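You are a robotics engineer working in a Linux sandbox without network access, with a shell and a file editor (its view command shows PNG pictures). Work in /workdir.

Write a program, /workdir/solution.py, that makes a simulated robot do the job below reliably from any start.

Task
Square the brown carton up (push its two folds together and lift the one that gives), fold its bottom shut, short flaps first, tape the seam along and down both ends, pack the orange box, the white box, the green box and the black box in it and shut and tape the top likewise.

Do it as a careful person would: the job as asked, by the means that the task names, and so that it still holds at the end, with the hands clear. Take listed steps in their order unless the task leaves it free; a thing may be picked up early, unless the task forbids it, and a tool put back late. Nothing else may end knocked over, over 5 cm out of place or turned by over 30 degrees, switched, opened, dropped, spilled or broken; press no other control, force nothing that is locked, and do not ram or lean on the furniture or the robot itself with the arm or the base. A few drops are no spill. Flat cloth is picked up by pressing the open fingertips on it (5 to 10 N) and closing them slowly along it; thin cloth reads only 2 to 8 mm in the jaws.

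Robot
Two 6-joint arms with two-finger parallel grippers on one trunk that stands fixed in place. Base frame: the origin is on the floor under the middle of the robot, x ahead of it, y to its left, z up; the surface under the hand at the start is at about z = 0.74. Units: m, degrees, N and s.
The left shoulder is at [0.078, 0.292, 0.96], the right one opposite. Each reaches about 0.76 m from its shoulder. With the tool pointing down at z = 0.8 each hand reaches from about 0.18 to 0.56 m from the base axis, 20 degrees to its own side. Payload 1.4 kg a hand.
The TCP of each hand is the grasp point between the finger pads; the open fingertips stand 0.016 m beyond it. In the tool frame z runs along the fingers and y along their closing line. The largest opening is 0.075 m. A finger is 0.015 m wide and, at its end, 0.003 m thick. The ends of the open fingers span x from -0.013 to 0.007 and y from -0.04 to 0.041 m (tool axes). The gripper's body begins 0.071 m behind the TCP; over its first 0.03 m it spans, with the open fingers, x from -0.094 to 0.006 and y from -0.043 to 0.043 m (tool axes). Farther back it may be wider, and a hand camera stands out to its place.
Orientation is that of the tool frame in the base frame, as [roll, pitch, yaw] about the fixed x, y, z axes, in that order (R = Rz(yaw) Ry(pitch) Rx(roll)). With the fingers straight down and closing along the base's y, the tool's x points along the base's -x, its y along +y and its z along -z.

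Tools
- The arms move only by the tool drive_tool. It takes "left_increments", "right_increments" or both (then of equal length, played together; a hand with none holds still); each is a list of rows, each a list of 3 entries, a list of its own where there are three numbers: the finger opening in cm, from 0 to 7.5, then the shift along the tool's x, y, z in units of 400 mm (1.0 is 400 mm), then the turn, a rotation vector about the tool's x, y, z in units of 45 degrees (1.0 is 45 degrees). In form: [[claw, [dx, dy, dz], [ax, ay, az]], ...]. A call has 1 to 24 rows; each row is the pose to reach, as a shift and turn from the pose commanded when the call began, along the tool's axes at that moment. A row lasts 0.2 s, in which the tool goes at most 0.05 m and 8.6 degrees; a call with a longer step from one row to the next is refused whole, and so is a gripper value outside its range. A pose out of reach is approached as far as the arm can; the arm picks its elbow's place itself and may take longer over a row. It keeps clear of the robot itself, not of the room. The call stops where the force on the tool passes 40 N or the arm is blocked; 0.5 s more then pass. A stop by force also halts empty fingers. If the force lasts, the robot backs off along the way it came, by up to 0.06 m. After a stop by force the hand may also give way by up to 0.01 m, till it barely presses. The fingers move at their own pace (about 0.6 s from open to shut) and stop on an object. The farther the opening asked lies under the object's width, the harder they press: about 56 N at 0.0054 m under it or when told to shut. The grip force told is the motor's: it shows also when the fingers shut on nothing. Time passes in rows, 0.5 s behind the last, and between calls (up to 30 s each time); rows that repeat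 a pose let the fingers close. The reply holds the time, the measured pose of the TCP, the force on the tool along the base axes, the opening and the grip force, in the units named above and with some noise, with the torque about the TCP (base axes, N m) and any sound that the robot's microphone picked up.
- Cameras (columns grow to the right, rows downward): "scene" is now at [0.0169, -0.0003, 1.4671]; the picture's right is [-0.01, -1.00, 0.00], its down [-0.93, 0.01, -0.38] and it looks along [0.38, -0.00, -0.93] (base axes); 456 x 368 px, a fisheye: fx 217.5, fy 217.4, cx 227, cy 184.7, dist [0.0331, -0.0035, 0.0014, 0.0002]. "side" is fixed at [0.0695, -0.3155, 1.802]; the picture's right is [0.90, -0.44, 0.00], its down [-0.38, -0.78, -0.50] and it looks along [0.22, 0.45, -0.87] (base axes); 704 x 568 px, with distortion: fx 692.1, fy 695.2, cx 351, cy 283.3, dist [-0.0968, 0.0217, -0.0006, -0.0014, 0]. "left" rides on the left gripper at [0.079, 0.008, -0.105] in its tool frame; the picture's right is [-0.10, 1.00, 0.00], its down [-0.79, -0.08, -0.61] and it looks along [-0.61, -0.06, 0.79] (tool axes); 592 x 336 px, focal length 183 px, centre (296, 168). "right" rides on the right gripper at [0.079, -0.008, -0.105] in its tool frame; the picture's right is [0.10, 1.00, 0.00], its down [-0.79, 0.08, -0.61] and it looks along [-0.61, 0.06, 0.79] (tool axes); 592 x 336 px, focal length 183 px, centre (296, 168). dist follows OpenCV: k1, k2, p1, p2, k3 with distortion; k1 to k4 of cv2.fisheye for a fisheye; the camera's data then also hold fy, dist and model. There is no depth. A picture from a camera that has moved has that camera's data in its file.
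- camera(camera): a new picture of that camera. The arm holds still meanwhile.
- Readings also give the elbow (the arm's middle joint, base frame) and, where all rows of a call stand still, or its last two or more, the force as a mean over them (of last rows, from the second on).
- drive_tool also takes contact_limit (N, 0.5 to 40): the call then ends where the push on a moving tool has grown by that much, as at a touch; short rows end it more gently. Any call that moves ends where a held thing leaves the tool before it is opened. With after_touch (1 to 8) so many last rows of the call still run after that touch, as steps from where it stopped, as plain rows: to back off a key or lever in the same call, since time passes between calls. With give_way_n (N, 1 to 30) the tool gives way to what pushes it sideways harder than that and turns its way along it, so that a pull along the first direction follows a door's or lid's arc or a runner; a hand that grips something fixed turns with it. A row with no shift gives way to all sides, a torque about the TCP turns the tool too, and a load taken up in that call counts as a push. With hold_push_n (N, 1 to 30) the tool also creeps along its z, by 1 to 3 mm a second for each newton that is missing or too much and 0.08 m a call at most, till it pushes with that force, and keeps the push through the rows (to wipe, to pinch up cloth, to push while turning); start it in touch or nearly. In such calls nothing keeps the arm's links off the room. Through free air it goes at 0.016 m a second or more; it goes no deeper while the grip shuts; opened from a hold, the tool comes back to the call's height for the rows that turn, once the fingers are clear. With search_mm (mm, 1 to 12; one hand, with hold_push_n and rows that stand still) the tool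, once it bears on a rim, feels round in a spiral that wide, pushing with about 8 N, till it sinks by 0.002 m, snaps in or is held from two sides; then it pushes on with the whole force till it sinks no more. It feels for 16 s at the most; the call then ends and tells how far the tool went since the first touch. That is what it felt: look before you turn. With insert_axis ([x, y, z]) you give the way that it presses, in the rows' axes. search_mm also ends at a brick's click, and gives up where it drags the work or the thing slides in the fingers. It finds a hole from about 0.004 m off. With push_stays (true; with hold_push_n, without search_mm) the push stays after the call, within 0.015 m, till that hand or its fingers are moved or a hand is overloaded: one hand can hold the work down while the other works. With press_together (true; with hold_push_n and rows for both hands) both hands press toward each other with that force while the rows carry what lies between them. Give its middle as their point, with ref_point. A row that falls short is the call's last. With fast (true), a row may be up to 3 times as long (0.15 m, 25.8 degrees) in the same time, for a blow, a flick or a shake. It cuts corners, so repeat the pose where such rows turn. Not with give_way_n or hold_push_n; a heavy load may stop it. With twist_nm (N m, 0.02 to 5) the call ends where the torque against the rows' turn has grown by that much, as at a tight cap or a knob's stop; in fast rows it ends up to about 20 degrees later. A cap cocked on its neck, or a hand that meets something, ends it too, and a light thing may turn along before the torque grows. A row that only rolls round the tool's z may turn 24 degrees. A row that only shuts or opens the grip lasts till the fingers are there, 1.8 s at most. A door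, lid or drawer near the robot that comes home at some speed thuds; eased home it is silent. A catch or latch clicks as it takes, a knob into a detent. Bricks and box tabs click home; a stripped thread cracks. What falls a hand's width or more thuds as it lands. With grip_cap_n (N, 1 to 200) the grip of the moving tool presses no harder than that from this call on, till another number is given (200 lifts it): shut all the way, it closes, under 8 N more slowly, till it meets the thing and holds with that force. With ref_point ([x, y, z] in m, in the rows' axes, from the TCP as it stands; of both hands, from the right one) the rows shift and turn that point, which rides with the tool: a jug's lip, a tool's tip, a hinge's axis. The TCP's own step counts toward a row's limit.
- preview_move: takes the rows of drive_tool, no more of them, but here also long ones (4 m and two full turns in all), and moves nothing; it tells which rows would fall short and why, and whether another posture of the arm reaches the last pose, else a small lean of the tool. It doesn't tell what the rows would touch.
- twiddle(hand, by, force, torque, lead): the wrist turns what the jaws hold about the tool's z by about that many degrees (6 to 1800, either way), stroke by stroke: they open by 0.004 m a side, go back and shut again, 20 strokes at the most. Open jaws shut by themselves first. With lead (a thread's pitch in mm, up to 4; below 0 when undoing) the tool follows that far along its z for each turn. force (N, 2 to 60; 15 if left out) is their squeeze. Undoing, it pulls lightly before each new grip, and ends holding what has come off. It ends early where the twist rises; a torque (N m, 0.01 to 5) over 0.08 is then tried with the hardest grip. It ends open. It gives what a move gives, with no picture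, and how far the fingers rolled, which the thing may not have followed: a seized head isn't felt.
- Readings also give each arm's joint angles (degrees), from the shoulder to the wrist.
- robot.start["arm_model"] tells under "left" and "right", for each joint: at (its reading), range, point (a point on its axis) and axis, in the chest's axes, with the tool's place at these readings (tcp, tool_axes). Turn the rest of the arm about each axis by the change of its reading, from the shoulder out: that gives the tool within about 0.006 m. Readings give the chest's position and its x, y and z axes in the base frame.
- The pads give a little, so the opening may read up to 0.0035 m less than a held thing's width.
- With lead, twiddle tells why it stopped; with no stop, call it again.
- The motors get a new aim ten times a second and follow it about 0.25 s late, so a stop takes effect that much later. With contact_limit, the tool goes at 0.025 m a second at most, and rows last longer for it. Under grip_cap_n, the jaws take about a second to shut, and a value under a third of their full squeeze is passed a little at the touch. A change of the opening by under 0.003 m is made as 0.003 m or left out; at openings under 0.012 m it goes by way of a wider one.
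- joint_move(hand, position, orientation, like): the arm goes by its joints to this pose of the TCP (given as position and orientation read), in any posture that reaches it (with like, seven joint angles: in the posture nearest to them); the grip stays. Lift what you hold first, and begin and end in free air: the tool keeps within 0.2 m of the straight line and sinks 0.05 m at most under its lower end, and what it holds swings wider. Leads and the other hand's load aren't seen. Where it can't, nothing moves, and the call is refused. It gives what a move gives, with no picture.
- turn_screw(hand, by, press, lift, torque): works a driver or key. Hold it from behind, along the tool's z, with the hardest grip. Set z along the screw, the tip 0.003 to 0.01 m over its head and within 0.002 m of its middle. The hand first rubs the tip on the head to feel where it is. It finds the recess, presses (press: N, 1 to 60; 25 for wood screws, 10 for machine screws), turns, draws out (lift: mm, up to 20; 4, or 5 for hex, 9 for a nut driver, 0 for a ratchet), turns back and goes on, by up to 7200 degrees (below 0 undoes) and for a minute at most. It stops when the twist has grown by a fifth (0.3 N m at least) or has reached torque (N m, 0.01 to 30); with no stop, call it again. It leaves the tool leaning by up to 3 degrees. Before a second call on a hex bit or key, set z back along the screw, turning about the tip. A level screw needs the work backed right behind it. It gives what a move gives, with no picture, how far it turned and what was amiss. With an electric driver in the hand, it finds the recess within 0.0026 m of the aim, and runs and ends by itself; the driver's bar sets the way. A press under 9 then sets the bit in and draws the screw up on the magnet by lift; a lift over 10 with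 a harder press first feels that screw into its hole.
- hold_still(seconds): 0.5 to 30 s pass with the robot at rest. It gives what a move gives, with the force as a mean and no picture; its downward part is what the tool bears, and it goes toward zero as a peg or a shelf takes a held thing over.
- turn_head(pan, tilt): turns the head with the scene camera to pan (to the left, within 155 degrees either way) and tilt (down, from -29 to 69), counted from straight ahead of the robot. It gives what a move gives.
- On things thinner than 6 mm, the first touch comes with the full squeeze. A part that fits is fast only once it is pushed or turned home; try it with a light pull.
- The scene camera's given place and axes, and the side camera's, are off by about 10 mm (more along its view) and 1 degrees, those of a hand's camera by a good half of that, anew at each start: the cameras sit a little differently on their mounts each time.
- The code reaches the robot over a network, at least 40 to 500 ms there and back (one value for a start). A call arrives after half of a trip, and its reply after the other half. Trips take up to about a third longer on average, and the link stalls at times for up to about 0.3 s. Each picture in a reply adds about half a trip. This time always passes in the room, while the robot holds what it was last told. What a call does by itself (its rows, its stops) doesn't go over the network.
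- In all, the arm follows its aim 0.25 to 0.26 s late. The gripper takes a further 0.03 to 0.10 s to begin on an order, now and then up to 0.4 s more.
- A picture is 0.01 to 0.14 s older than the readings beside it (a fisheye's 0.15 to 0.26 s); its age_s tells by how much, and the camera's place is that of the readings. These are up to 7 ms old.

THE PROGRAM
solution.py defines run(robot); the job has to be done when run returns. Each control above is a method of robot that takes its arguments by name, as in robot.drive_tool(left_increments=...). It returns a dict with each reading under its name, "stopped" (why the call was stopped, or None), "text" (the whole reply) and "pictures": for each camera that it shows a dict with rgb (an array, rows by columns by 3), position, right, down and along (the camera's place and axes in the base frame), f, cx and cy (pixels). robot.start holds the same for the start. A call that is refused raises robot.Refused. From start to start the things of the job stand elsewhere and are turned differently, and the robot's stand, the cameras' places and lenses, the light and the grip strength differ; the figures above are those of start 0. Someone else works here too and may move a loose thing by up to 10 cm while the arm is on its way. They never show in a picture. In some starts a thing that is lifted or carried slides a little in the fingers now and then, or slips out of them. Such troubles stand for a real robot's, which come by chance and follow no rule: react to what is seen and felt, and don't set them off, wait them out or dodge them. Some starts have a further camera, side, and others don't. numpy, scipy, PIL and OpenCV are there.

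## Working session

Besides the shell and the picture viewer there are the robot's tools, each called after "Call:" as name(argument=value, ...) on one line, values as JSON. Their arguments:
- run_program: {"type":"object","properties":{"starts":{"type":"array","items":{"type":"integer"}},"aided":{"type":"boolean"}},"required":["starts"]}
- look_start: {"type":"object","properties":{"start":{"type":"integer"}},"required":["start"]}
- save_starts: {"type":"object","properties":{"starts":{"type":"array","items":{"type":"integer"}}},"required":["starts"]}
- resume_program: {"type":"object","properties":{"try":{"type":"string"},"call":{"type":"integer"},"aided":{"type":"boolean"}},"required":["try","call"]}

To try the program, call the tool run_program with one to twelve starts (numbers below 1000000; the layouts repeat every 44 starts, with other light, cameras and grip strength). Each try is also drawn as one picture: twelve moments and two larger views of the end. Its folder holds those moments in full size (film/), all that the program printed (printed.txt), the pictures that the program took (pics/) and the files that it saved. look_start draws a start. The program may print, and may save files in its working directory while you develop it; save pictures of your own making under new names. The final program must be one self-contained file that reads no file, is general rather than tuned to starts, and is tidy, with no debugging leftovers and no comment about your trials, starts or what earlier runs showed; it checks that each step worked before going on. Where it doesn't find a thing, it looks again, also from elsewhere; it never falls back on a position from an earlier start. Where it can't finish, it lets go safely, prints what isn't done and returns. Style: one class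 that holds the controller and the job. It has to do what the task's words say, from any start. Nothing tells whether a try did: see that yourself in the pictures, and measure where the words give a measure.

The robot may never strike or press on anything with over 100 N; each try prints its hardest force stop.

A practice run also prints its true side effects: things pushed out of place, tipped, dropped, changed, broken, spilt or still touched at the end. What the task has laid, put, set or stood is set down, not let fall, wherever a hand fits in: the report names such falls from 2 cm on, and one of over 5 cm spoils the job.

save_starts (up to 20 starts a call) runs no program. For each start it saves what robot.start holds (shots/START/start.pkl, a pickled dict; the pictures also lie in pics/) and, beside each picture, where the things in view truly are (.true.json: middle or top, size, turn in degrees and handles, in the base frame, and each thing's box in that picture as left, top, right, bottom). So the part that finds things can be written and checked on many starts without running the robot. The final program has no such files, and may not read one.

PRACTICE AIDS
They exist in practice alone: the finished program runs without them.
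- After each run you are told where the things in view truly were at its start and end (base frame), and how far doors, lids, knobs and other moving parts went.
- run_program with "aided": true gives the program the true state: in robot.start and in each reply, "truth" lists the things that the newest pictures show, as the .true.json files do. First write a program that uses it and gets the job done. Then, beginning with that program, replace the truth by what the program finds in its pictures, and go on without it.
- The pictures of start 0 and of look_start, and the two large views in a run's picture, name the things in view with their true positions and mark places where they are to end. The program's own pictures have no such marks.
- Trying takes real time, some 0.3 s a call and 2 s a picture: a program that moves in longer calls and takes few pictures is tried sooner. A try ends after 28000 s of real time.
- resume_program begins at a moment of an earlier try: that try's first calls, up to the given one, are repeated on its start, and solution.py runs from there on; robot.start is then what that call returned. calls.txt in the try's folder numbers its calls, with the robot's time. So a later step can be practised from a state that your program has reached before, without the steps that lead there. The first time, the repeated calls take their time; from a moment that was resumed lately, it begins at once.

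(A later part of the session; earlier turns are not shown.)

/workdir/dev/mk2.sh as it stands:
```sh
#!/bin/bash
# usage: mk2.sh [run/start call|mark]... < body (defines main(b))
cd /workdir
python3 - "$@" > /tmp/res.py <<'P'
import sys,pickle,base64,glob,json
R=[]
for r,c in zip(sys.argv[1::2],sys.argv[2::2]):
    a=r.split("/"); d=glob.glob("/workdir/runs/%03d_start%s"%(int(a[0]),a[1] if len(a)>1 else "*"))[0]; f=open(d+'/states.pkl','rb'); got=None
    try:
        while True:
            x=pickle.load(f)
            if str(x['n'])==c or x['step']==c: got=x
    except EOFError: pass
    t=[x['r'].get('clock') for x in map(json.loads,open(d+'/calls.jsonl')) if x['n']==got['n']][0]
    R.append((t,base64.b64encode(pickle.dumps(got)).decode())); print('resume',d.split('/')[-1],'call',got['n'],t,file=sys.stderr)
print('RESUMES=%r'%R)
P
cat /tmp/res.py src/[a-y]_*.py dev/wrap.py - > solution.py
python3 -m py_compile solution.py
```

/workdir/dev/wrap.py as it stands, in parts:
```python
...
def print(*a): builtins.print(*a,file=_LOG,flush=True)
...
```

Call:
resume_program(try="091_start233", call=146, aided=true)

```text
start 233: the program ran to its end; ended at 349 s after 54 calls; force stops 0; side effects: none; picture: runs/092_start233/film.png
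truly, at the start (base frame, m): orange box middle [0.604, -0.107, 0.757], turned 68.0 degrees; brown carton inside top [0.288, 0.127, 0.808], turned -122.0 degrees; white box middle [0.488, 0.014, 0.757], turned -40.0 degrees; green box middle [0.418, -0.096, 0.757], turned 78.0 degrees; black box middle [0.541, 0.121, 0.757], turned -60.0 degrees; brown carton back top flap middle [0.32, -0.046, 0.75], turned to 0.0 degrees (shut 90.0, open 0.0); brown carton left wall middle [0.338, 0.131, 0.748], turned to 2.0 degrees (shut 90.0, open 0.0); brown carton left bottom flap middle [0.275, 0.171, 0.748], turned to 0.0 degrees (shut 90.0, open 0.0); brown carton front bottom flap middle [0.255, 0.148, 0.742], turned to 0.0 degrees (shut 90.0, open 0.0); brown carton back wall middle [0.253, -0.004, 0.75], turned to 178.0 degrees (shut 90.0, open 0.0); brown carton left top flap middle [0.401, 0.091, 0.748], turned to 0.0 degrees (shut 90.0, open 0.0); brown carton front top flap middle [0.389, 0.064, 0.742], turned to 0.0 degrees (shut 90.0, open 0.0); red tape gun middle [0.435, 0.371, 0.769], turned -1.0 degrees; brown carton back bottom flap middle [0.186, 0.038, 0.75], turned to 0.0 degrees (shut 90.0, open 0.0); blue case middle [0.5, -0.272, 0.761], turned -90.0 degrees; white guide roller middle [0.355, 0.535, 0.762], turned -90.0 degrees
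truly, at the end (base frame, m): brown carton middle [0.373, 0.027, 0.851], turned -156.0 degrees; orange box middle [0.32, -0.384, 0.757], turned 0.0 degrees; brown carton inside top [0.4, -0.034, 0.891], turned -156.0 degrees; white box middle [0.326, -0.307, 0.757], turned 180.0 degrees; green box middle [0.323, -0.464, 0.757], turned 0.0 degrees; black box middle [0.322, -0.543, 0.757], turned -1.0 degrees; roll hub middle [0.24, 0.555, 0.756], turned -90.0 degrees; white guide roller middle [0.355, 0.535, 0.762], turned -90.0 degrees; clamp disc middle [0.25, 0.695, 0.747], turned -90.0 degrees; black guide roller middle [0.42, 0.535, 0.762], turned -90.0 degrees; red tape gun middle [0.435, 0.371, 0.769], turned -1.0 degrees; red end cap middle [0.49, 0.535, 0.747], turned 90.0 degrees; guard film roll middle [0.24, 0.835, 0.755], turned -90.0 degrees
truly, parts that move: brown carton back top flap turns from 90 (shut) to 0 (open) degrees: 0 at the start, -0.5 to 0.1 on the way, -0.1 at the end; brown carton left wall turns from 90 (shut) to 0 (open) degrees: 2 at the start, 2 to 135.1 on the way, 85.4 at the end; brown carton left bottom flap turns from 90 (shut) to 0 (open) degrees: 0 at the start, 0 to 0 on the way, -0 at the end; brown carton front bottom flap turns from 90 (shut) to 0 (open) degrees: 0 at the start, 0 to 0.2 on the way, 0.2 at the end; brown carton back wall turns from 90 (shut) to 0 (open) degrees: 178 at the start, 45 to 178 on the way, 94.6 at the end; brown carton left top flap turns from 90 (shut) to 0 (open) degrees: 0 at the start, 0 to 5.1 on the way, 1.1 at the end; brown carton front top flap turns from 90 (shut) to 0 (open) degrees: 0 at the start, 0 to 5.4 on the way, 1.5 at the end; brown carton back bottom flap turns from 90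 (shut) to 0 (open) degrees: 0 at the start, -23.2 to 0 on the way, -8.5 at the end
```

```bash
cd /workdir; cat src/e_tape.py src/z_end.py
```

```text
    # ---- The tape gun. A hold is the pose of the left hand in the gun's frame. ----

    TAPING_HOLD = (vec(-0.062, -0.017, 0), rot(X, 180))
    SHIFTING_HOLDS = [(vec(-0.085, -0.017, 0.002), rot(Z, turn) @ rot(Y, -tilt) @ DOWN)
                      for turn, tilt in ((0, 0), (180, 0), (0, 15), (180, 15), (0, 30), (0, 42))]
    LID_PUSH = 7

    def find_gun(self):
        def find(view):
            for guess, reach, turn in ((self.gun_place, 0.14, 30), ((0.44, 0.2, 0), 0.36, 180)):
                for shape in (gun_lying, gun_overturned):
                    if guess is not None and (found := locate(view, shape, 'red', guess, reach, turn))[1] > 0.55:
                        return found[0], shape
            return None
        self.gun_place, self.gun_shape = self.seek('tape gun', find)

    def at_lying_gun(self, place, hold, rise=0):
        frame = rot(Z, place[2])
        return vec(*place[:2], TABLE + GUN[2] / 2 + rise) + frame @ hold[0], frame @ hold[1]

    def holds_gun(self):
        return self.claw[LEFT] == 0 and abs(self.opening(LEFT) - 0.022) < 0.005

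    def grasp_gun(self, hold):
        """Grips the lying gun, after a last look at it from close by."""
        middle, axes = self.at_lying_gun(self.gun_place, (vec(-0.04, -0.01, 0), hold[1]))
        self.swing((*self.reaching(LEFT, lambda axes: (middle - 0.16 * axes[:, 2], axes), axes, 2), 6), hold=2)
        view = self.look(LEFT)
        self.gun_place, [(points, matched)] = fit_outline(lambda x: (self.gun_shape(*x), [view]), self.gun_place,
                                                          (0.01, 0.01, 4), 'red', (14, 6, 3))
        if matched < 0.5 * max(points, 30):
            raise Failure('the tape gun is not where it was')
        position, axes = self.at_lying_gun(self.gun_place, hold)
        self.move((position - 0.05 * axes[:, 2], axes))
        self.settle((position, axes))
        self.grip(LEFT, 0, grip_cap_n=200)
        if not self.holds_gun():
            raise Failure('the tape gun was missed')
        self.gun_hold, self.burden[LEFT] = hold, (GUN_WEIGHT * Z, (GUN_MIDDLE - hold[0]) @ hold[1])

    def slipped(self, slip):
        """The taping hold after the gun has slid along and across the fingers and turned between them."""
        grasp, axes = self.TAPING_HOLD
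        return grasp + (slip[0], 0, slip[1]), rot(Y, slip[2]) @ axes

    def held_gun(self, view, slip):
        """The gun's solids, in the frame of a picture from the hand that holds it."""
        (position, axes), (grasp, grasp_axes) = view['hand'], self.slipped(slip)
        return gun_solids(position - axes @ grasp_axes.T @ grasp, axes @ grasp_axes.T)

    def see_slip(self, earlier):
        """The gun's slip since an earlier picture of the hand's camera, told by how far its edges have moved."""
        spread, solids = vec(0.005, 0.004, 3), self.held_gun(earlier, np.zeros(3))
        earlier['clear'] = unhidden(earlier, [placed(solid, *earlier['hand']) for solid in hand_solids(0.022)[:3]])
        weights, normals = outline(earlier, solids)
        pixels, *moved = (project(earlier, weights @ np.concatenate(self.held_gun(earlier, slip)))
                          for slip in (np.zeros(3), *np.diag(spread)))
        before, after = (find_edges(dict(earlier, rgb=view['rgb']), pixels, normals, 'red', 40)
                         for view in (earlier, self.look(LEFT)))
        found = ~np.isnan(after - before)
        slopes, shifts = np.sum((moved - pixels) * normals, axis=2).T[found], (after - before)[found]
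        slip = np.zeros(3)
        for tolerance in (20, 10, 5, 2, 1):
            trust = 0.05 / (1 + ((slopes @ slip - shifts) / tolerance) ** 2)
            slip = np.linalg.solve(slopes.T * trust @ slopes + np.eye(3), slopes.T * trust @ shifts)
        return slip * spread

    def release_gun(self, position, axes):
        """Sets the gun down from just over the mat and takes the hand away."""
        self.settle((position + 0.015 * Z, axes), tolerance=0.002, tries=2)
        self.move((position - 0.003 * Z, axes), step=0.004, hold=1)
        self.burden[LEFT] = None
        self.move((position, axes), hold=2)
        self.grip(LEFT, 6, grip_cap_n=200)
        self.move([(position - 0.05 * axes[:, 2], axes), (position - 0.05 * axes[:, 2] + 0.06 * Z, axes)])
        self.park(LEFT)

    def plan_shift(self, goal):
        """The best (cost, hold, poses) for taking the lying gun to a goal, or as far toward it as the arm can."""
        plans = []
        for (rank, hold), laps in itertools.product(enumerate(self.SHIFTING_HOLDS), (0, -360, 360)):
            (start, axes), (end, _) = (self.at_lying_gun(place, hold) for place in (self.gun_place, goal))
            turn = wrap(goal[2] - self.gun_place[2], 360) + laps
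            way = [(start + (end - start) * share, rot(Z, turn * share) @ axes) for share in np.linspace(0, 1, 13)]
            poses = list(itertools.takewhile(lambda pose: self.margin(LEFT, pose) > 3, way))
            if len(poses) > 1 and abs(turn) < 270 and clearance(way[0], 0.06, [bounds(self.solids)]) > 0.003:
                plans.append((abs(turn) / 100 + rank / 10 + (len(way) - len(poses)) / 3, hold, poses))
        if not plans:
            raise Failure('the tape gun is out of reach')
        return cheapest(plans)

    def right_gun(self):
        """Lifts the overturned gun by its end in a loose grip till it hangs, and lays it down the other way round."""
        def at(x, z, tilt):
            return vec(x, y, TABLE + z), facing(LEFT, 0, tilt)
        self.grasp_gun((vec(-0.112, -0.017, -0.006), rot(Y, -36) @ DOWN))
        (x, y, _), length = self.aim[LEFT][0], 0.286
        self.burden[LEFT] = GUN_WEIGHT / 2 * Z, 0 * Z
        self.grip(LEFT, 0, grip_cap_n=10)
        self.move([at(0.44 + (x - 0.44) * np.cos(angle), 0.025 + length * np.sin(angle), 36 + 10 * angle)
                   for angle in np.radians(range(10, 91, 10))], step=0.015, hold=4)
        self.grip(LEFT, 0, grip_cap_n=200)
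        way = [at(0.325 + length * np.sin(angle), 0.008 + 0.021 * np.sin(angle) + length * np.cos(angle), 32 - 4.5 * angle)
               for angle in np.radians(range(20, 91, 10))]
        self.move([(way[0][0] + 0.025 * Z, way[0][1]), way[0]], step=0.01)
        self.grip(LEFT, 0, grip_cap_n=10)
        self.move(way[:-1], step=0.015)
        self.release_gun(*way[-1])
        self.gun_place = vec(0.48, y, 180)

    def shift_gun(self, goal):
        """Takes the gun, just clear of the mat, to some (x, y, yaw); if it lies by the carton, to the left first."""
        for _ in range(8):
            self.find_gun()
            x, y, yaw = self.gun_place
            aim = goal if self.gun_shape is gun_lying else vec(0.46, self.gun_home[1], 0)
            if np.hypot(x - aim[0], y - aim[1]) > 0.02 or abs(wrap(yaw - aim[2], 360)) > 8:
                _, hold, poses = self.plan_shift(vec(x, aim[1], yaw) if y < self.spot[1] + 0.17 else aim)
                self.grasp_gun(hold)
                self.move([(position + 0.015 * Z, axes) for position, axes in poses], step=0.012)
                self.release_gun(*poses[-1])
                self.gun_place = vec(*placed(-hold[0] @ hold[1], *poses[-1])[:2], bearing((poses[-1][1] @ hold[1].T)[:, 0]))
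            elif self.gun_shape is gun_overturned:
                self.right_gun()
            else:
                return
        raise Failure('the tape gun could not be brought to its place')

    def carry_gun(self, by_way_of, goal):
        """Turns the gun evenly to a pose of the hand, while its roller goes there by way of some point."""
        (start, axes), roller = self.aim[LEFT], self.roller_in_hand()
        points = np.array([placed(roller, start, axes), by_way_of, placed(roller, *goal)])
        poses = []
        for share in np.linspace(0, 1, 11)[1:]:
            turning = axes @ turned(turn_between(axes, goal[1]) * share)
            poses.append(([np.interp(share, (0, 0.6, 1), values) for values in points.T] - turning @ roller, turning))
        self.move(poses, step=0.03, hold=1)

    def put_gun_down(self):
        """Lays the gun back where it was taken from, passing to the left of the carton."""
        pose = self.at_lying_gun(self.gun_place, self.gun_hold)
        height = max(placed(self.roller_in_hand(), *self.aim[LEFT])[2] - 0.05, TABLE + 0.07)
        self.carry_gun(vec(0.38, self.spot[1] + 0.19, height), (pose[0] + 0.03 * Z, pose[1]))
        self.release_gun(*pose)

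    # ---- Taping ----

    def roller_in_hand(self):
        return (ROLLER - self.gun_hold[0]) @ self.gun_hold[1]

    def roller(self, carton):
        """Where the roller is in the carton's frame."""
        return (placed(self.roller_in_hand(), *self.pose(LEFT)) - carton[0]) @ carton[1]

    def at_seam(self, carton, point, lean, force=0 * Z):
        """The left hand's aim for the roller at a point of the carton's frame, with the gun leaning ahead."""
        (centre, frame), (grasp, axes) = carton, self.gun_hold
        gun = frame @ rot(Y, lean) @ np.c_[-Z, -X, Y]
        pose = centre + frame @ point + gun @ (grasp - ROLLER), gun @ axes
        return self.pushing(LEFT, pose, frame @ force, self.roller_in_hand())

    def on_lid(self, carton, x, y, height, force=0, lean=41):
        """The aim for the right hand's shut fingers, their sloping backs lying across the seam and pressing down."""
        centre, frame = carton
        point = centre + frame @ (x, y, HINGES[0] + CARD / 2 + height)
        return (*self.reaching(RIGHT, lambda axes: self.pushing(RIGHT, tip_on(point, axes), -force * Z),
                               facing(RIGHT, lean, 6, bearing(frame[:, 0]), 90), 3), 0)

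    def hold_flaps(self, carton):
        """Presses both long flaps down on the far half of the seam."""
        lid = functools.partial(self.on_lid, carton, 0.062)
        self.swing(right=lid(0.024, 0.085))
        self.settle(right=lid(0.024, 0.05), tries=2)
        self.confirm_carton()
        self.move(right=[lid(0.024, 0.036, 2), lid(0.022, 0.02, 7), lid(0.019, 0.008, 10)], step=0.008)
        self.bear_down(RIGHT, lambda rise: lid(0.018, rise, 12), 13)

    def brace(self, carton):
        """Takes the right hand off the seam and presses on the carton beside it."""
        lid = functools.partial(self.on_lid, carton, 0.01, -0.052, lean=38)
        self.move(right=[self.on_lid(carton, *place) for place in (
            (0.062, 0.018, 0), (0.066, 0.01, 0.025, 0, 46), (0.05, -0.052, 0.025, 0, 46))], step=0.015)
        self.settle(right=lid(0.012), tries=2)
        self.move(right=lid(0), step=0.006)
        self.bear_down(RIGHT, lambda rise: lid(rise, 12), 12)

    def draw(self, carton, x, z, ahead=0, down=0):
        """Aims the roller at a point of the seam's plane with some force; tells the (x, z) that it has got to."""
        self.steer -= 0.6 * self.roller(carton)[1]
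        lean = np.interp(x, (-0.04, 0.08), (15, 42))
        self.move(self.at_seam(carton, vec(x, self.steer, z), lean, vec(ahead, 0, -down)), step=0.008, hold=1)
        x, y, z = self.roller(carton)
        if abs(y) > 0.025:
            raise Failure('the roller left the seam')
        return x, z

    def draw_on_lid(self, carton, x):
        """Draws the roller to some x and adjusts its push on the lid; tells the height that it is at."""
        z = self.draw(carton, x, ROLLER_WAY[1], down=self.press)[1]
        self.press = np.clip(self.press + 0.35 * (self.LID_PUSH - GUN_WEIGHT - self.force(LEFT)[2]), 5, 12)
        return z

    def start_tape(self, carton):
        """Sticks the tape on the near end and draws it up, round the edge and a third of the way along."""
        end, top = ROLLER_WAY
        self.move([self.at_seam(carton, vec(-0.13, *place), 15) for place in ((0.025, 0.07), (0, -0.005))], step=0.025)
        self.settle(self.at_seam(carton, vec(-end - 0.012, 0, 0), 15))
        self.steer = 0
        self.draw(carton, -end, 0, 2)
        wall = np.median([self.draw(carton, -end, height, 5)[0] for height in np.arange(0, 0.04, 0.009)])
        for height in np.arange(0.04, top + 0.028, 0.004):
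            if self.draw(carton, -end, height, 3.3 + 100 * max(height - top, 0))[0] > wall + 0.013:
                break
        else:
            raise Failure('the roller is caught at the near end')
        self.steer, self.press = 0, self.LID_PUSH
        for x in np.linspace(wall + 0.018, -0.04, 5):
            if self.draw_on_lid(carton, x) < top - 0.022:
                raise Failure('the roller fell back off the lid')

    def finish_tape(self, carton):
        """Draws the tape on to the far edge and down that end."""
        end, top = ROLLER_WAY
        lid = np.median([self.draw_on_lid(carton, x) for x in np.linspace(self.roller(carton)[0], 0.08, 7)[1:]])
        for x in np.arange(0.085, end + 0.036, 0.005):
            x, z = self.draw(carton, x, top, down=self.press - 1)
            if x > end - 0.01 and (lid - z) / 0.005 - self.force(LEFT)[2] / 6 > 1.25:
                break
        else:
            raise Failure('the roller is caught at the far end')
        self.draw(carton, end + 0.002, lid - 0.022)
        self.draw(carton, end, lid - 0.022, -2.5, 0.5)
        for height in np.linspace(lid - 0.022, 0.008, 4):
            self.heard = ''
            self.draw(carton, end, height, -5, 0.5)

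    def cut_tape(self, carton):
        """Rocks the gun back till its blade parts the tape, and takes both hands away."""
        lean = 42
        while 'snap' not in self.heard and lean > 26:
            lean -= 4
            self.move(self.at_seam(carton, vec(ROLLER_WAY[0], self.steer, 0.008), lean, -4 * X), hold=1)
        self.move([self.at_seam(carton, vec(*point), lean) for *point, lean in (
            (0.135, 0, 0.008, lean), (0.15, 0, 0.03, 24), (0.16, 0, 0.06, 15), (0.15, 0.05, 0.075, 10),
            (0.11, 0.125, 0.06, 10))], step=0.015)
        self.move(right=self.on_lid(carton, 0.01, -0.07, 0.07))
        self.park(RIGHT)

    def inspect_tape(self, stance):
        """Looks at the lid and at both ends for the tape."""
        centre, frame = carton = self.find_carton(stance, SHUT)
        yaw, end = bearing(frame[:, 0]), LENGTH / 2 + CARD
        covers = [tape_cover(self.look('scene'), carton, SEAM)]
        poses = {LEFT: (centre + frame @ (0.18, 0.09, 0.062), facing(LEFT, 33, -10, yaw, -140), OPEN),
                 RIGHT: (centre + frame @ (-0.088, -0.086, 0.076), facing(RIGHT, 30, 33, yaw, 34), OPEN)}
        raised = {hand: (position + 0.05 * Z, *rest) for hand, (position, *rest) in poses.items()}
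        self.swing(**raised)
        self.move(**poses, hold=2)
        for hand in HANDS:
            covers.append(tape_cover(self.look(hand), carton, [(SIDE[hand] * end, z) for z in np.linspace(0.036, 0.014, 8)]))
        self.move(**raised)
        self.park(*HANDS)
        if min(covers) < 0.85:
            self.taped = None
            raise Failure('the tape does not cover the seam and both ends')

    def tape_seam(self, stance):
        """Tapes the seam on top of the carton, along and down both ends.

        The gun is first turned on the mat, since the far end needs a hold that its place of rest doesn't allow.
        """
        if self.taped is not stance:
            self.shift_gun(vec(0.41, max(self.gun_home[1] - 0.065, self.spot[1] + 0.29), -105))
            self.hold_flaps(self.place_carton(stance, CREASED, SHUT))
            carton = self.find_carton(stance, SHUT)
            self.grasp_gun(self.TAPING_HOLD)
            at_first = dict(self.look(LEFT), hand=self.pose(LEFT))
            self.move([self.shifted(LEFT, height * Z) for height in (0.01, 0.03)], step=0.02)
            self.carry_gun(placed(vec(-0.03, 0.135, 0.085), *carton), self.at_seam(carton, vec(-0.125, 0.03, 0.085), 15))
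            self.gun_hold = self.slipped(self.see_slip(at_first))
            self.start_tape(carton)
            self.brace(carton)
            self.finish_tape(carton)
            self.taped = stance
            self.cut_tape(carton)
            self.put_gun_down()
        self.inspect_tape(stance)


def run(robot):
    CartonPacker(robot).run()
```

```bash
cd /workdir; sed -n '76,296p' src/a_geo.py
```

```text
def vec(*values):
    return np.array(values, float)


def unit(v):
    return v / np.linalg.norm(v)


def rot(axis, degrees):
    x, y, z = axis
    cross = np.array([[0, -z, y], [z, 0, -x], [-y, x, 0]])
    angle = np.radians(degrees)
    return np.eye(3) + np.sin(angle) * cross + (1 - np.cos(angle)) * cross @ cross


def turned(rotation_vector):
    return Rotation.from_rotvec(rotation_vector, degrees=True).as_matrix()


def turn_between(start, end):
    """The rotation vector from one orientation to another, in the axes of the first."""
    return Rotation.from_matrix(start.T @ end).as_rotvec(degrees=True)


def bearing(v):
    return np.degrees(np.arctan2(v[1], v[0]))


def wrap(angle, period):
    return (angle + period / 2) % period - period / 2


def facing(hand, lean=0, tilt=0, yaw=0, roll=0):
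    """Fingers down, rolled, leant with the tips inward, tilted with the tips ahead, then yawed."""
    side = SIDE[hand]
    return rot(Z, yaw) @ rot(Y, -tilt) @ rot(X, -side * lean) @ rot(Z, side * roll) @ DOWN


def tip_at(point, axes):
    """The pose that has the fingertips at a point."""
    return point - axes @ TIP, axes


def tip_on(point, axes, normal=Z):
    """The same for shut fingers whose corner is to touch a surface there."""
    return tip_at(point + np.abs(normal @ axes) @ (0.0075, 0.003, 0) * normal, axes)


def arm_base(hand):
    return vec(0.06, 0.3 * SIDE[hand], 0.96)


def links(hand, q):
    """The shoulder, elbow, two wrist points and TCP at some joint angles, and the tool's axes."""
    side = SIDE[hand]
    steps = ((rot(Z, -side * q[0]), SHOULDER * X), (rot(Y, q[1]), UPPER_ARM * Z), (rot(Y, q[2]), FOREARM),
             (rot(Y, q[3]), WRIST * Z), (rot(X, side * (90 - q[4])) @ rot(Z, -side * q[5]), TOOL))
    points, axes = [arm_base(hand)], np.eye(3)
    for joint, link in steps:
        axes = axes @ joint
        points.append(points[-1] + axes @ link)
    return points[1:], axes


def forward(hand, q):
    points, axes = links(hand, q)
    return points[-1], axes


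def inverse(hand, position, axes):
    """The joint angles for a pose, and the reach (in mm) that the arm has left there."""
    side = SIDE[hand]
    wrist = position - axes @ TOOL - arm_base(hand)
    heading = bearing(wrist)
    local = rot(Z, -heading) @ axes
    pitch = (np.arctan2(local[0, 2], local[2, 2]) + 0.4 * np.pi) % (2 * np.pi) - 0.4 * np.pi
    out = np.hypot(*wrist[:2]) - SHOULDER - WRIST * np.sin(pitch)
    up = wrist[2] - WRIST * np.cos(pitch)
    forearm, span = np.linalg.norm(FOREARM), np.hypot(out, up)
    bend = np.arccos(np.clip((span ** 2 - UPPER_ARM ** 2 - forearm ** 2) / (2 * UPPER_ARM * forearm), -1, 1))
    shoulder = np.arctan2(out, up) - np.arctan2(forearm * np.sin(bend), UPPER_ARM + forearm * np.cos(bend))
    elbow = bend + np.arctan2(-FOREARM[0], FOREARM[2])
    q = np.degrees([0, shoulder, elbow, pitch - shoulder - elbow,
                    np.pi / 2 + side * np.arcsin(np.clip(local[1, 2], -1, 1)),
                    -side * np.arctan2(local[1, 0], local[1, 1])])
    q[0] = -side * heading
    return q, (UPPER_ARM + forearm - span) * 1000


def arm_with_errors(hand, q, errors):
    """The tool's pose on an arm whose joints' zeros (six errors), place (three) and plumb (two) are off."""
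    position, axes = forward(hand, q + errors[:6])
    plumb = rot(X, errors[9]) @ rot(Y, errors[10])
    return arm_base(hand) + plumb @ (position - arm_base(hand)) + errors[6:9], plumb @ axes


def block(low, high):
    return np.array(list(itertools.product(*zip(low, high))), float)


def placed(solid, position, axes):
    return solid @ axes.T + position


def hand_solids(opening):
    """Fingers, body, wrist and camera in the tool frame, at an opening in metres."""
    finger = vec((0.006, 0, 0.016), (-0.009, 0, 0.016), (0.006, 0.003, 0.016), (-0.009, 0.003, 0.016),
                 (0.006, 0, -0.065), (0.006, 0.024, -0.055), (-0.094, 0, -0.047), (-0.094, 0, -0.065),
                 (-0.094, 0.012, -0.055), (-0.05, 0.036, -0.06), (-0.02, 0.036, -0.06)) + opening / 2 * Y
    return [finger, finger * (1, -1, 1), block((-0.094, -0.05, -0.09), (0.006, 0.05, -0.064)),
            block((-0.078, -0.034, -0.2), (-0.01, 0.034, -0.09)), block((0.06, -0.025, -0.127), (0.098, 0.025, -0.089))]


@functools.lru_cache
def hand_points(opening):
    """Points all over the hand, in the tool frame."""
    return np.array([a + (b - a) * share for solid in hand_solids(opening)
                     for a, b in itertools.combinations(solid, 2) for share in np.linspace(0, 1, 7)])


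def clearance(pose, opening, obstacles):
    """How near a hand comes to the table or to obstacles, each a cuboid's (x, y, yaw, underside) and size."""
    points = placed(hand_points(opening), *pose[:2])
    gaps = [np.abs((points - (x, y, base + size[2] / 2)) @ rot(Z, yaw)) - size / 2 for (x, y, yaw, base), size in obstacles]
    return min([points[:, 2].min() - TABLE] + [gap.max(1).min() for gap in gaps])


def covers(obstacle, points, margin=0):
    """Whether points lie over or under an obstacle, or within a margin of that."""
    (x, y, yaw, _), size = obstacle
    return np.all(np.abs((points[..., :2] - (x, y)) @ rot(Z, yaw)[:2, :2]) < size[:2] / 2 + margin, axis=-1)


def cheapest(plans):
    """The plan with the least cost, which is its first entry, or None if no cost is finite."""
    return min((plan for plan in plans if np.isfinite(plan[0])), key=lambda plan: plan[0], default=None)


def carton_solids(centre, axes, fold=90, upper=ALL_UP, lower=ALL_UP):
    """The carton's four walls, each followed by its flaps toward +z and -z, folded in by the given angles.

    In the carton's frame x runs along the long walls and z along the tube. The walls face -y, +x, +y and -x.
    """
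    across = rot(Z, fold) @ X
    corner = -(LENGTH * X + WIDTH * across) / 2
    solids = []
    for i, along in enumerate((X, across, -X, -across)):
        span, out = (LENGTH, WIDTH)[i % 2], np.cross(along, Z)
        wall = block((-CARD / 2, 0, -HINGES[i]), (span + CARD / 2, CARD, HINGES[i]))
        flap = block((CARD / 2, -CARD / 2, 0), (span - CARD / 2, CARD / 2, FLAP + i % 2 * CARD / 2))
        solids.append(placed(wall, corner, np.c_[along, out, Z]))
        for end, angle in ((1, upper[i]), (-1, lower[i])):
            flap_axes = rot(along, -end * angle) @ np.c_[along, out, end * Z]
            solids.append(placed(flap, corner + out * CARD / 2 + end * HINGES[i] * Z, flap_axes))
        corner = corner + span * along
    return [placed(solid, centre, axes) for solid in solids]


def lying(x, y, yaw, skew=0, fold=2):
    """The solids of the carton on its side, with its bottom toward the robot; flat unless a fold is given."""
    fold += skew * np.sin(np.radians(fold))
    centre = vec(x, y, TABLE + CARD + WIDTH / 2 * np.sin(np.radians(fold)))
    return carton_solids(centre, rot(Z, yaw) @ np.c_[-Y, Z, -X], fold)


def on_flaps(x, y, yaw, skew=0, upper=ALL_UP):
    """The solids of the carton standing on its open flaps, out of square by a skew."""
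    return carton_solids(vec(x, y, TABLE + HINGES[0] + FLAP), rot(Z, yaw), 90 + skew, upper)


def upright(x, y, yaw, skew=0, upper=ALL_UP):
    """The solids of the carton standing on its shut bottom."""
    return carton_solids(vec(x, y, TABLE + HINGES[0] + CARD / 4), rot(Z, yaw), 90 + skew, upper, SHUT)


def on_end(x, y, yaw, skew=0, upper=ALL_UP):
    """The solids of the carton standing on a short wall, with its open top toward the robot."""
    return carton_solids(vec(x, y, TABLE + LENGTH / 2 + CARD), rot(Z, yaw) @ rot(Y, -90), 90 + skew, upper, SHUT)


def frame_of(solids, yaw):
    """The (centre, axes) of a carton with some solids."""
    return np.mean(solids[::3], axis=(0, 1)), rot(Z, yaw)


def bounds(solids):
    """The obstacle that takes up the same room as a carton with some solids."""
    yaw = bearing(solids[0][4] - solids[0][0])
    corners = np.concatenate(solids) @ rot(Z, yaw)
    middle = rot(Z, yaw) @ (corners.min(0) + corners.max(0)) / 2
    return (*middle[:2], yaw, corners[:, 2].min()), np.ptp(corners, axis=0)


def rims(x, y, yaw, size):
    """The obstacles that the four walls of an open case make."""
    return [((*(vec(x, y, 0) + rot(Z, yaw + turn) @ X * (size[0] - 0.006) / 2)[:2], yaw + turn, TABLE), vec(0.006, *size[1:]))
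            for turn in (0, 90, 180, 270)]


def box_solids(x, y, yaw, base=TABLE, size=BOX):
    """A box's top face and the whole box."""
    return [placed(block(size * (-0.5, -0.5, low), size * (0.5, 0.5, 1)), vec(x, y, base), rot(Z, yaw)) for low in (1, 0)]


def gun_solids(position, axes):
    """The red parts of the tape gun: its handle and the hub of its roll."""
    hub = np.array([vec(0.035, 0.008, 0.025) + rot(Z, angle) @ (0.0365 * X) for angle in range(0, 360, 24)])
    return [placed(solid, position, axes) for solid in (block((-0.152, -0.027, -0.015), (-0.024, -0.007, 0.014)), hub)]


def gun_lying(x, y, yaw):
    return gun_solids(vec(x, y, TABLE + GUN[2] / 2), rot(Z, yaw))


def gun_overturned(x, y, yaw):
    """The red parts that show when the gun lies on its roll, with the handle where gun_lying has it."""
    hub = np.array([vec(0.055, -0.042, 0.02) + rot(Z, angle) @ (0.0365 * X) for angle in range(204, 340, 22)])
    return [placed(solid, vec(x, y, TABLE + GUN[2] / 2), rot(Z, yaw))
            for solid in (block((-0.132, -0.027, -0.022), (-0.036, -0.007, 0.004)), hub)]
```

```bash
cd /workdir; dev/mk2.sh < /dev/null; cp -r src /tmp/src_ctx17b; python3 -c "
print([next(s for s in range(300,400) if s%44==k) for k in (33,34,13,22,4,0,1,2,5,9,17,43)])"
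```

```text
[341, 342, 321, 330, 312, 308, 309, 310, 313, 317, 325, 307]
```

Call:
run_program(starts=[341,342,321,330,312,308,309,310,313,317,325,307], aided=true)

```text
start 341: the program ran to its end; ended at 1306 s after 708 calls; force stops 3, the hardest at 45 N; side effects: none; picture: runs/093_start341/film.png
truly, at the start (base frame, m): orange box middle [0.592, -0.124, 0.757], turned -39.0 degrees; brown carton inside top [0.315, 0.135, 0.808], turned -90.0 degrees; white box middle [0.575, 0.003, 0.757], turned -29.0 degrees; green box middle [0.591, 0.084, 0.757], turned 175.0 degrees; black box middle [0.564, 0.167, 0.757], turned 131.0 degrees; brown carton back wall middle [0.355, 0.005, 0.75], turned to 178.0 degrees (shut 90.0, open 0.0); brown carton back bottom flap middle [0.276, 0.005, 0.75], turned to 0.0 degrees (shut 90.0, open 0.0); brown carton back top flap middle [0.434, 0.005, 0.75], turned to 0.0 degrees (shut 90.0, open 0.0); brown carton left bottom flap middle [0.28, 0.165, 0.748], turned to 0.0 degrees (shut 90.0, open 0.0); brown carton left wall middle [0.355, 0.165, 0.748], turned to 2.0 degrees (shut 90.0, open 0.0); brown carton front bottom flap middle [0.276, 0.135, 0.742], turned to 0.0 degrees (shut 90.0, open 0.0); brown carton left top flap middle [0.43, 0.165, 0.748], turned to 0.0 degrees (shut 90.0, open 0.0); brown carton front top flap middle [0.434, 0.135, 0.742], turned to 0.0 degrees (shut 90.0, open 0.0); red tape gun middle [0.409, 0.329, 0.769], turned 10.0 degrees; blue case middle [0.55, -0.322, 0.761], turned -90.0 degrees; white guide roller middle [0.405, 0.485, 0.762], turned -90.0 degrees
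truly, at the end (base frame, m): brown carton middle [0.34, 0.008, 0.787], turned 27.0 degrees; orange box middle [0.319, -0.086, 0.764], turned 117.0 degrees; brown carton inside top [0.37, -0.052, 0.748], turned 27.0 degrees; white box middle [0.38, -0.057, 0.76], turned 116.0 degrees; green box middle [0.311, -0.089, 0.798], turned -64.0 degrees; black box middle [0.369, -0.06, 0.794], turned -64.0 degrees; roll hub middle [0.29, 0.505, 0.756], turned -90.0 degrees; clamp disc middle [0.3, 0.645, 0.747], turned -90.0 degrees; white guide roller middle [0.405, 0.485, 0.762], turned -90.0 degrees; black guide roller middle [0.47, 0.485, 0.762], turned -90.0 degrees; guard film roll middle [0.29, 0.785, 0.755], turned -90.0 degrees; red tape gun middle [0.412, 0.334, 0.769], turned 13.0 degrees
truly, parts that move: brown carton back wall turns from 90 (shut) to 0 (open) degrees: 178 at the start, 45 to 178 on the way, 90.1 at the end; brown carton back bottom flap turns from 90 (shut) to 0 (open) degrees: 0 at the start, -30.5 to 90.8 on the way, 90 at the end; brown carton back top flap turns from 90 (shut) to 0 (open) degrees: 0 at the start, -0.2 to 90.4 on the way, 90.3 at the end; brown carton left bottom flap turns from 90 (shut) to 0 (open) degrees: 0 at the start, 0 to 165.9 on the way, 89.7 at the end; brown carton left wall turns from 90 (shut) to 0 (open) degrees: 2 at the start, 2 to 135.1 on the way, 89.9 at the end; brown carton front bottom flap turns from 90 (shut) to 0 (open) degrees: 0 at the start, 0 to 90.9 on the way, 90 at the end; brown carton left top flap turns from 90 (shut) to 0 (open) degrees: 0 at the start, 0 to 104 on the way, 89.9 at the end; brown carton front top flap turns from 90 (shut) to 0 (open) degrees: 0 at the start, -1 to 91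 on the way, 90.2 at the end

start 342: the program ran to its end; ended at 1358 s after 687 calls; force stops 0; side effects: none; picture: runs/093_start342/film.png
truly, at the start (base frame, m): orange box middle [0.608, 0.04, 0.757], turned 90.0 degrees; brown carton inside top [0.411, 0.161, 0.808], turned -88.0 degrees; white box middle [0.688, -0.002, 0.757], turned -67.0 degrees; green box middle [0.637, 0.183, 0.757], turned -108.0 degrees; black box middle [0.641, 0.307, 0.757], turned -159.0 degrees; brown carton left bottom flap middle [0.375, 0.19, 0.748], turned to 0.0 degrees (shut 90.0, open 0.0); brown carton front bottom flap middle [0.372, 0.16, 0.742], turned to 0.0 degrees (shut 90.0, open 0.0); brown carton left wall middle [0.45, 0.192, 0.748], turned to 2.0 degrees (shut 90.0, open 0.0); brown carton back bottom flap middle [0.376, 0.03, 0.75], turned to 0.0 degrees (shut 90.0, open 0.0); brown carton right bottom flap middle [0.38, 0.0, 0.744], turned to -0.0 degrees (shut 90.0, open 0.0); brown carton back wall middle [0.455, 0.032, 0.75], turned to 178.0 degrees (shut 90.0, open 0.0); brown carton left top flap middle [0.525, 0.194, 0.748], turned to 0.0 degrees (shut 90.0, open 0.0); brown carton front top flap middle [0.53, 0.164, 0.742], turned to 0.0 degrees (shut 90.0, open 0.0); brown carton right wall middle [0.455, 0.002, 0.744], turned to 2.0 degrees (shut 90.0, open 0.0); brown carton back top flap middle [0.533, 0.035, 0.75], turned to 0.0 degrees (shut 90.0, open 0.0); red tape gun middle [0.508, 0.435, 0.769], turned 3.0 degrees
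truly, at the end (base frame, m): brown carton middle [0.352, 0.015, 0.787], turned 24.0 degrees; orange box middle [0.331, -0.084, 0.764], turned -64.0 degrees; brown carton inside top [0.379, -0.046, 0.748], turned 24.0 degrees; white box middle [0.392, -0.053, 0.76], turned 115.0 degrees; green box middle [0.321, -0.083, 0.798], turned -64.0 degrees; black box middle [0.381, -0.056, 0.794], turned -66.0 degrees; roll hub middle [0.39, 0.605, 0.756], turned -90.0 degrees; clamp disc middle [0.4, 0.745, 0.747], turned -90.0 degrees; white guide roller middle [0.505, 0.585, 0.762], turned -90.0 degrees
truly, parts that move: brown carton left bottom flap turns from 90 (shut) to 0 (open) degrees: 0 at the start, 0 to 167.1 on the way, 89.6 at the end; brown carton front bottom flap turns from 90 (shut) to 0 (open) degrees: 0 at the start, 0 to 90.7 on the way, 90 at the end; brown carton left wall turns from 90 (shut) to 0 (open) degrees: 2 at the start, 2 to 135 on the way, 87.8 at the end; brown carton back bottom flap turns from 90 (shut) to 0 (open) degrees: 0 at the start, -29.1 to 90.6 on the way, 90 at the end; brown carton right bottom flap turns from 90 (shut) to 0 (open) degrees: -0 at the start, -0 to 164.6 on the way, 91.7 at the end; brown carton back wall turns from 90 (shut) to 0 (open) degrees: 178 at the start, 45 to 178 on the way, 92.2 at the end; brown carton left top flap turns from 90 (shut) to 0 (open) degrees: 0 at the start, 0 to 104.4 on the way, 89.8 at the end; brown carton front top flap turns from 90 (shut) to 0 (open) degrees: 0 at the start, 0 to 90.9 on the way, 90.2 at the end

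start 321: the program ran to its end; ended at 1246 s after 680 calls; force stops 0; side effects: wp case was pushed out of place; picture: runs/093_start321/film.png
truly, at the start (base frame, m): orange box middle [0.604, -0.107, 0.757], turned 68.0 degrees; brown carton inside top [0.288, 0.127, 0.808], turned -122.0 degrees; white box middle [0.488, 0.014, 0.757], turned -40.0 degrees; green box middle [0.418, -0.096, 0.757], turned 78.0 degrees; black box middle [0.541, 0.121, 0.757], turned -60.0 degrees; brown carton left bottom flap middle [0.275, 0.171, 0.748], turned to 0.0 degrees (shut 90.0, open 0.0); brown carton left wall middle [0.338, 0.131, 0.748], turned to 2.0 degrees (shut 90.0, open 0.0); brown carton front bottom flap middle [0.255, 0.148, 0.742], turned to 0.0 degrees (shut 90.0, open 0.0); brown carton back top flap middle [0.32, -0.046, 0.75], turned to 0.0 degrees (shut 90.0, open 0.0); brown carton left top flap middle [0.401, 0.091, 0.748], turned to 0.0 degrees (shut 90.0, open 0.0); brown carton front top flap middle [0.389, 0.064, 0.742], turned to 0.0 degrees (shut 90.0, open 0.0); brown carton back wall middle [0.253, -0.004, 0.75], turned to 178.0 degrees (shut 90.0, open 0.0); red tape gun middle [0.435, 0.371, 0.769], turned -1.0 degrees; brown carton back bottom flap middle [0.186, 0.038, 0.75], turned to 0.0 degrees (shut 90.0, open 0.0); blue case middle [0.5, -0.272, 0.761], turned -90.0 degrees; white guide roller middle [0.355, 0.535, 0.762], turned -90.0 degrees
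truly, at the end (base frame, m): brown carton middle [0.34, 0.008, 0.787], turned 29.0 degrees; orange box middle [0.323, -0.092, 0.764], turned 116.0 degrees; brown carton inside top [0.372, -0.05, 0.748], turned 29.0 degrees; white box middle [0.382, -0.056, 0.76], turned -62.0 degrees; green box middle [0.321, -0.101, 0.798], turned -60.0 degrees; black box middle [0.374, -0.06, 0.794], turned 118.0 degrees; roll hub middle [0.24, 0.555, 0.756], turned -90.0 degrees; white guide roller middle [0.355, 0.535, 0.762], turned -90.0 degrees; clamp disc middle [0.25, 0.695, 0.747], turned -90.0 degrees; black guide roller middle [0.42, 0.535, 0.762], turned -90.0 degrees; red tape gun middle [0.435, 0.37, 0.769], turned -3.0 degrees; red end cap middle [0.49, 0.535, 0.747], turned 90.0 degrees; guard film roll middle [0.24, 0.835, 0.755], turned -90.0 degrees
truly, parts that move: brown carton left bottom flap turns from 90 (shut) to 0 (open) degrees: 0 at the start, 0 to 167.6 on the way, 89.7 at the end; brown carton left wall turns from 90 (shut) to 0 (open) degrees: 2 at the start, 2 to 135 on the way, 88.7 at the end; brown carton front bottom flap turns from 90 (shut) to 0 (open) degrees: 0 at the start, 0 to 90.8 on the way, 90 at the end; brown carton back top flap turns from 90 (shut) to 0 (open) degrees: 0 at the start, -0.1 to 90.4 on the way, 88.2 at the end; brown carton left top flap turns from 90 (shut) to 0 (open) degrees: 0 at the start, -0.2 to 104.5 on the way, 89.7 at the end; brown carton front top flap turns from 90 (shut) to 0 (open) degrees: 0 at the start, -0.1 to 91.1 on the way, 90.1 at the end; brown carton back wall turns from 90 (shut) to 0 (open) degrees: 178 at the start, 45 to 178 on the way, 91.3 at the end; brown carton back bottom flap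 turns from 90 (shut) to 0 (open) degrees: 0 at the start, -29.6 to 90.6 on the way, 90 at the end

start 330: the program ran to its end; ended at 1363 s after 777 calls; force stops 0; side effects: none; picture: runs/093_start330/film.png
truly, at the start (base frame, m): brown carton middle [0.391, -0.01, 0.742], turned -81.0 degrees; orange box middle [0.657, -0.191, 0.757], turned 24.0 degrees; brown carton inside top [0.352, -0.016, 0.808], turned -81.0 degrees; white box middle [0.729, 0.012, 0.757], turned -117.0 degrees; green box middle [0.586, -0.07, 0.757], turned -69.0 degrees; black box middle [0.557, 0.133, 0.757], turned -70.0 degrees; brown carton left bottom flap middle [0.313, 0.008, 0.748], turned to 0.0 degrees (shut 90.0, open 0.0); brown carton left wall middle [0.387, 0.019, 0.748], turned to 2.0 degrees (shut 90.0, open 0.0); brown carton back bottom flap middle [0.333, -0.151, 0.75], turned to 0.0 degrees (shut 90.0, open 0.0); brown carton front bottom flap middle [0.313, -0.022, 0.742], turned to 0.0 degrees (shut 90.0, open 0.0); brown carton back wall middle [0.411, -0.139, 0.75], turned to 178.0 degrees (shut 90.0, open 0.0); brown carton left top flap middle [0.461, 0.031, 0.748], turned to 0.0 degrees (shut 90.0, open 0.0); brown carton front top flap middle [0.469, 0.001, 0.742], turned to 0.0 degrees (shut 90.0, open 0.0); brown carton back top flap middle [0.489, -0.127, 0.75], turned to 0.0 degrees (shut 90.0, open 0.0); red tape gun middle [0.521, 0.285, 0.769], turned 11.0 degrees; roll hub middle [0.39, 0.455, 0.756], turned -90.0 degrees
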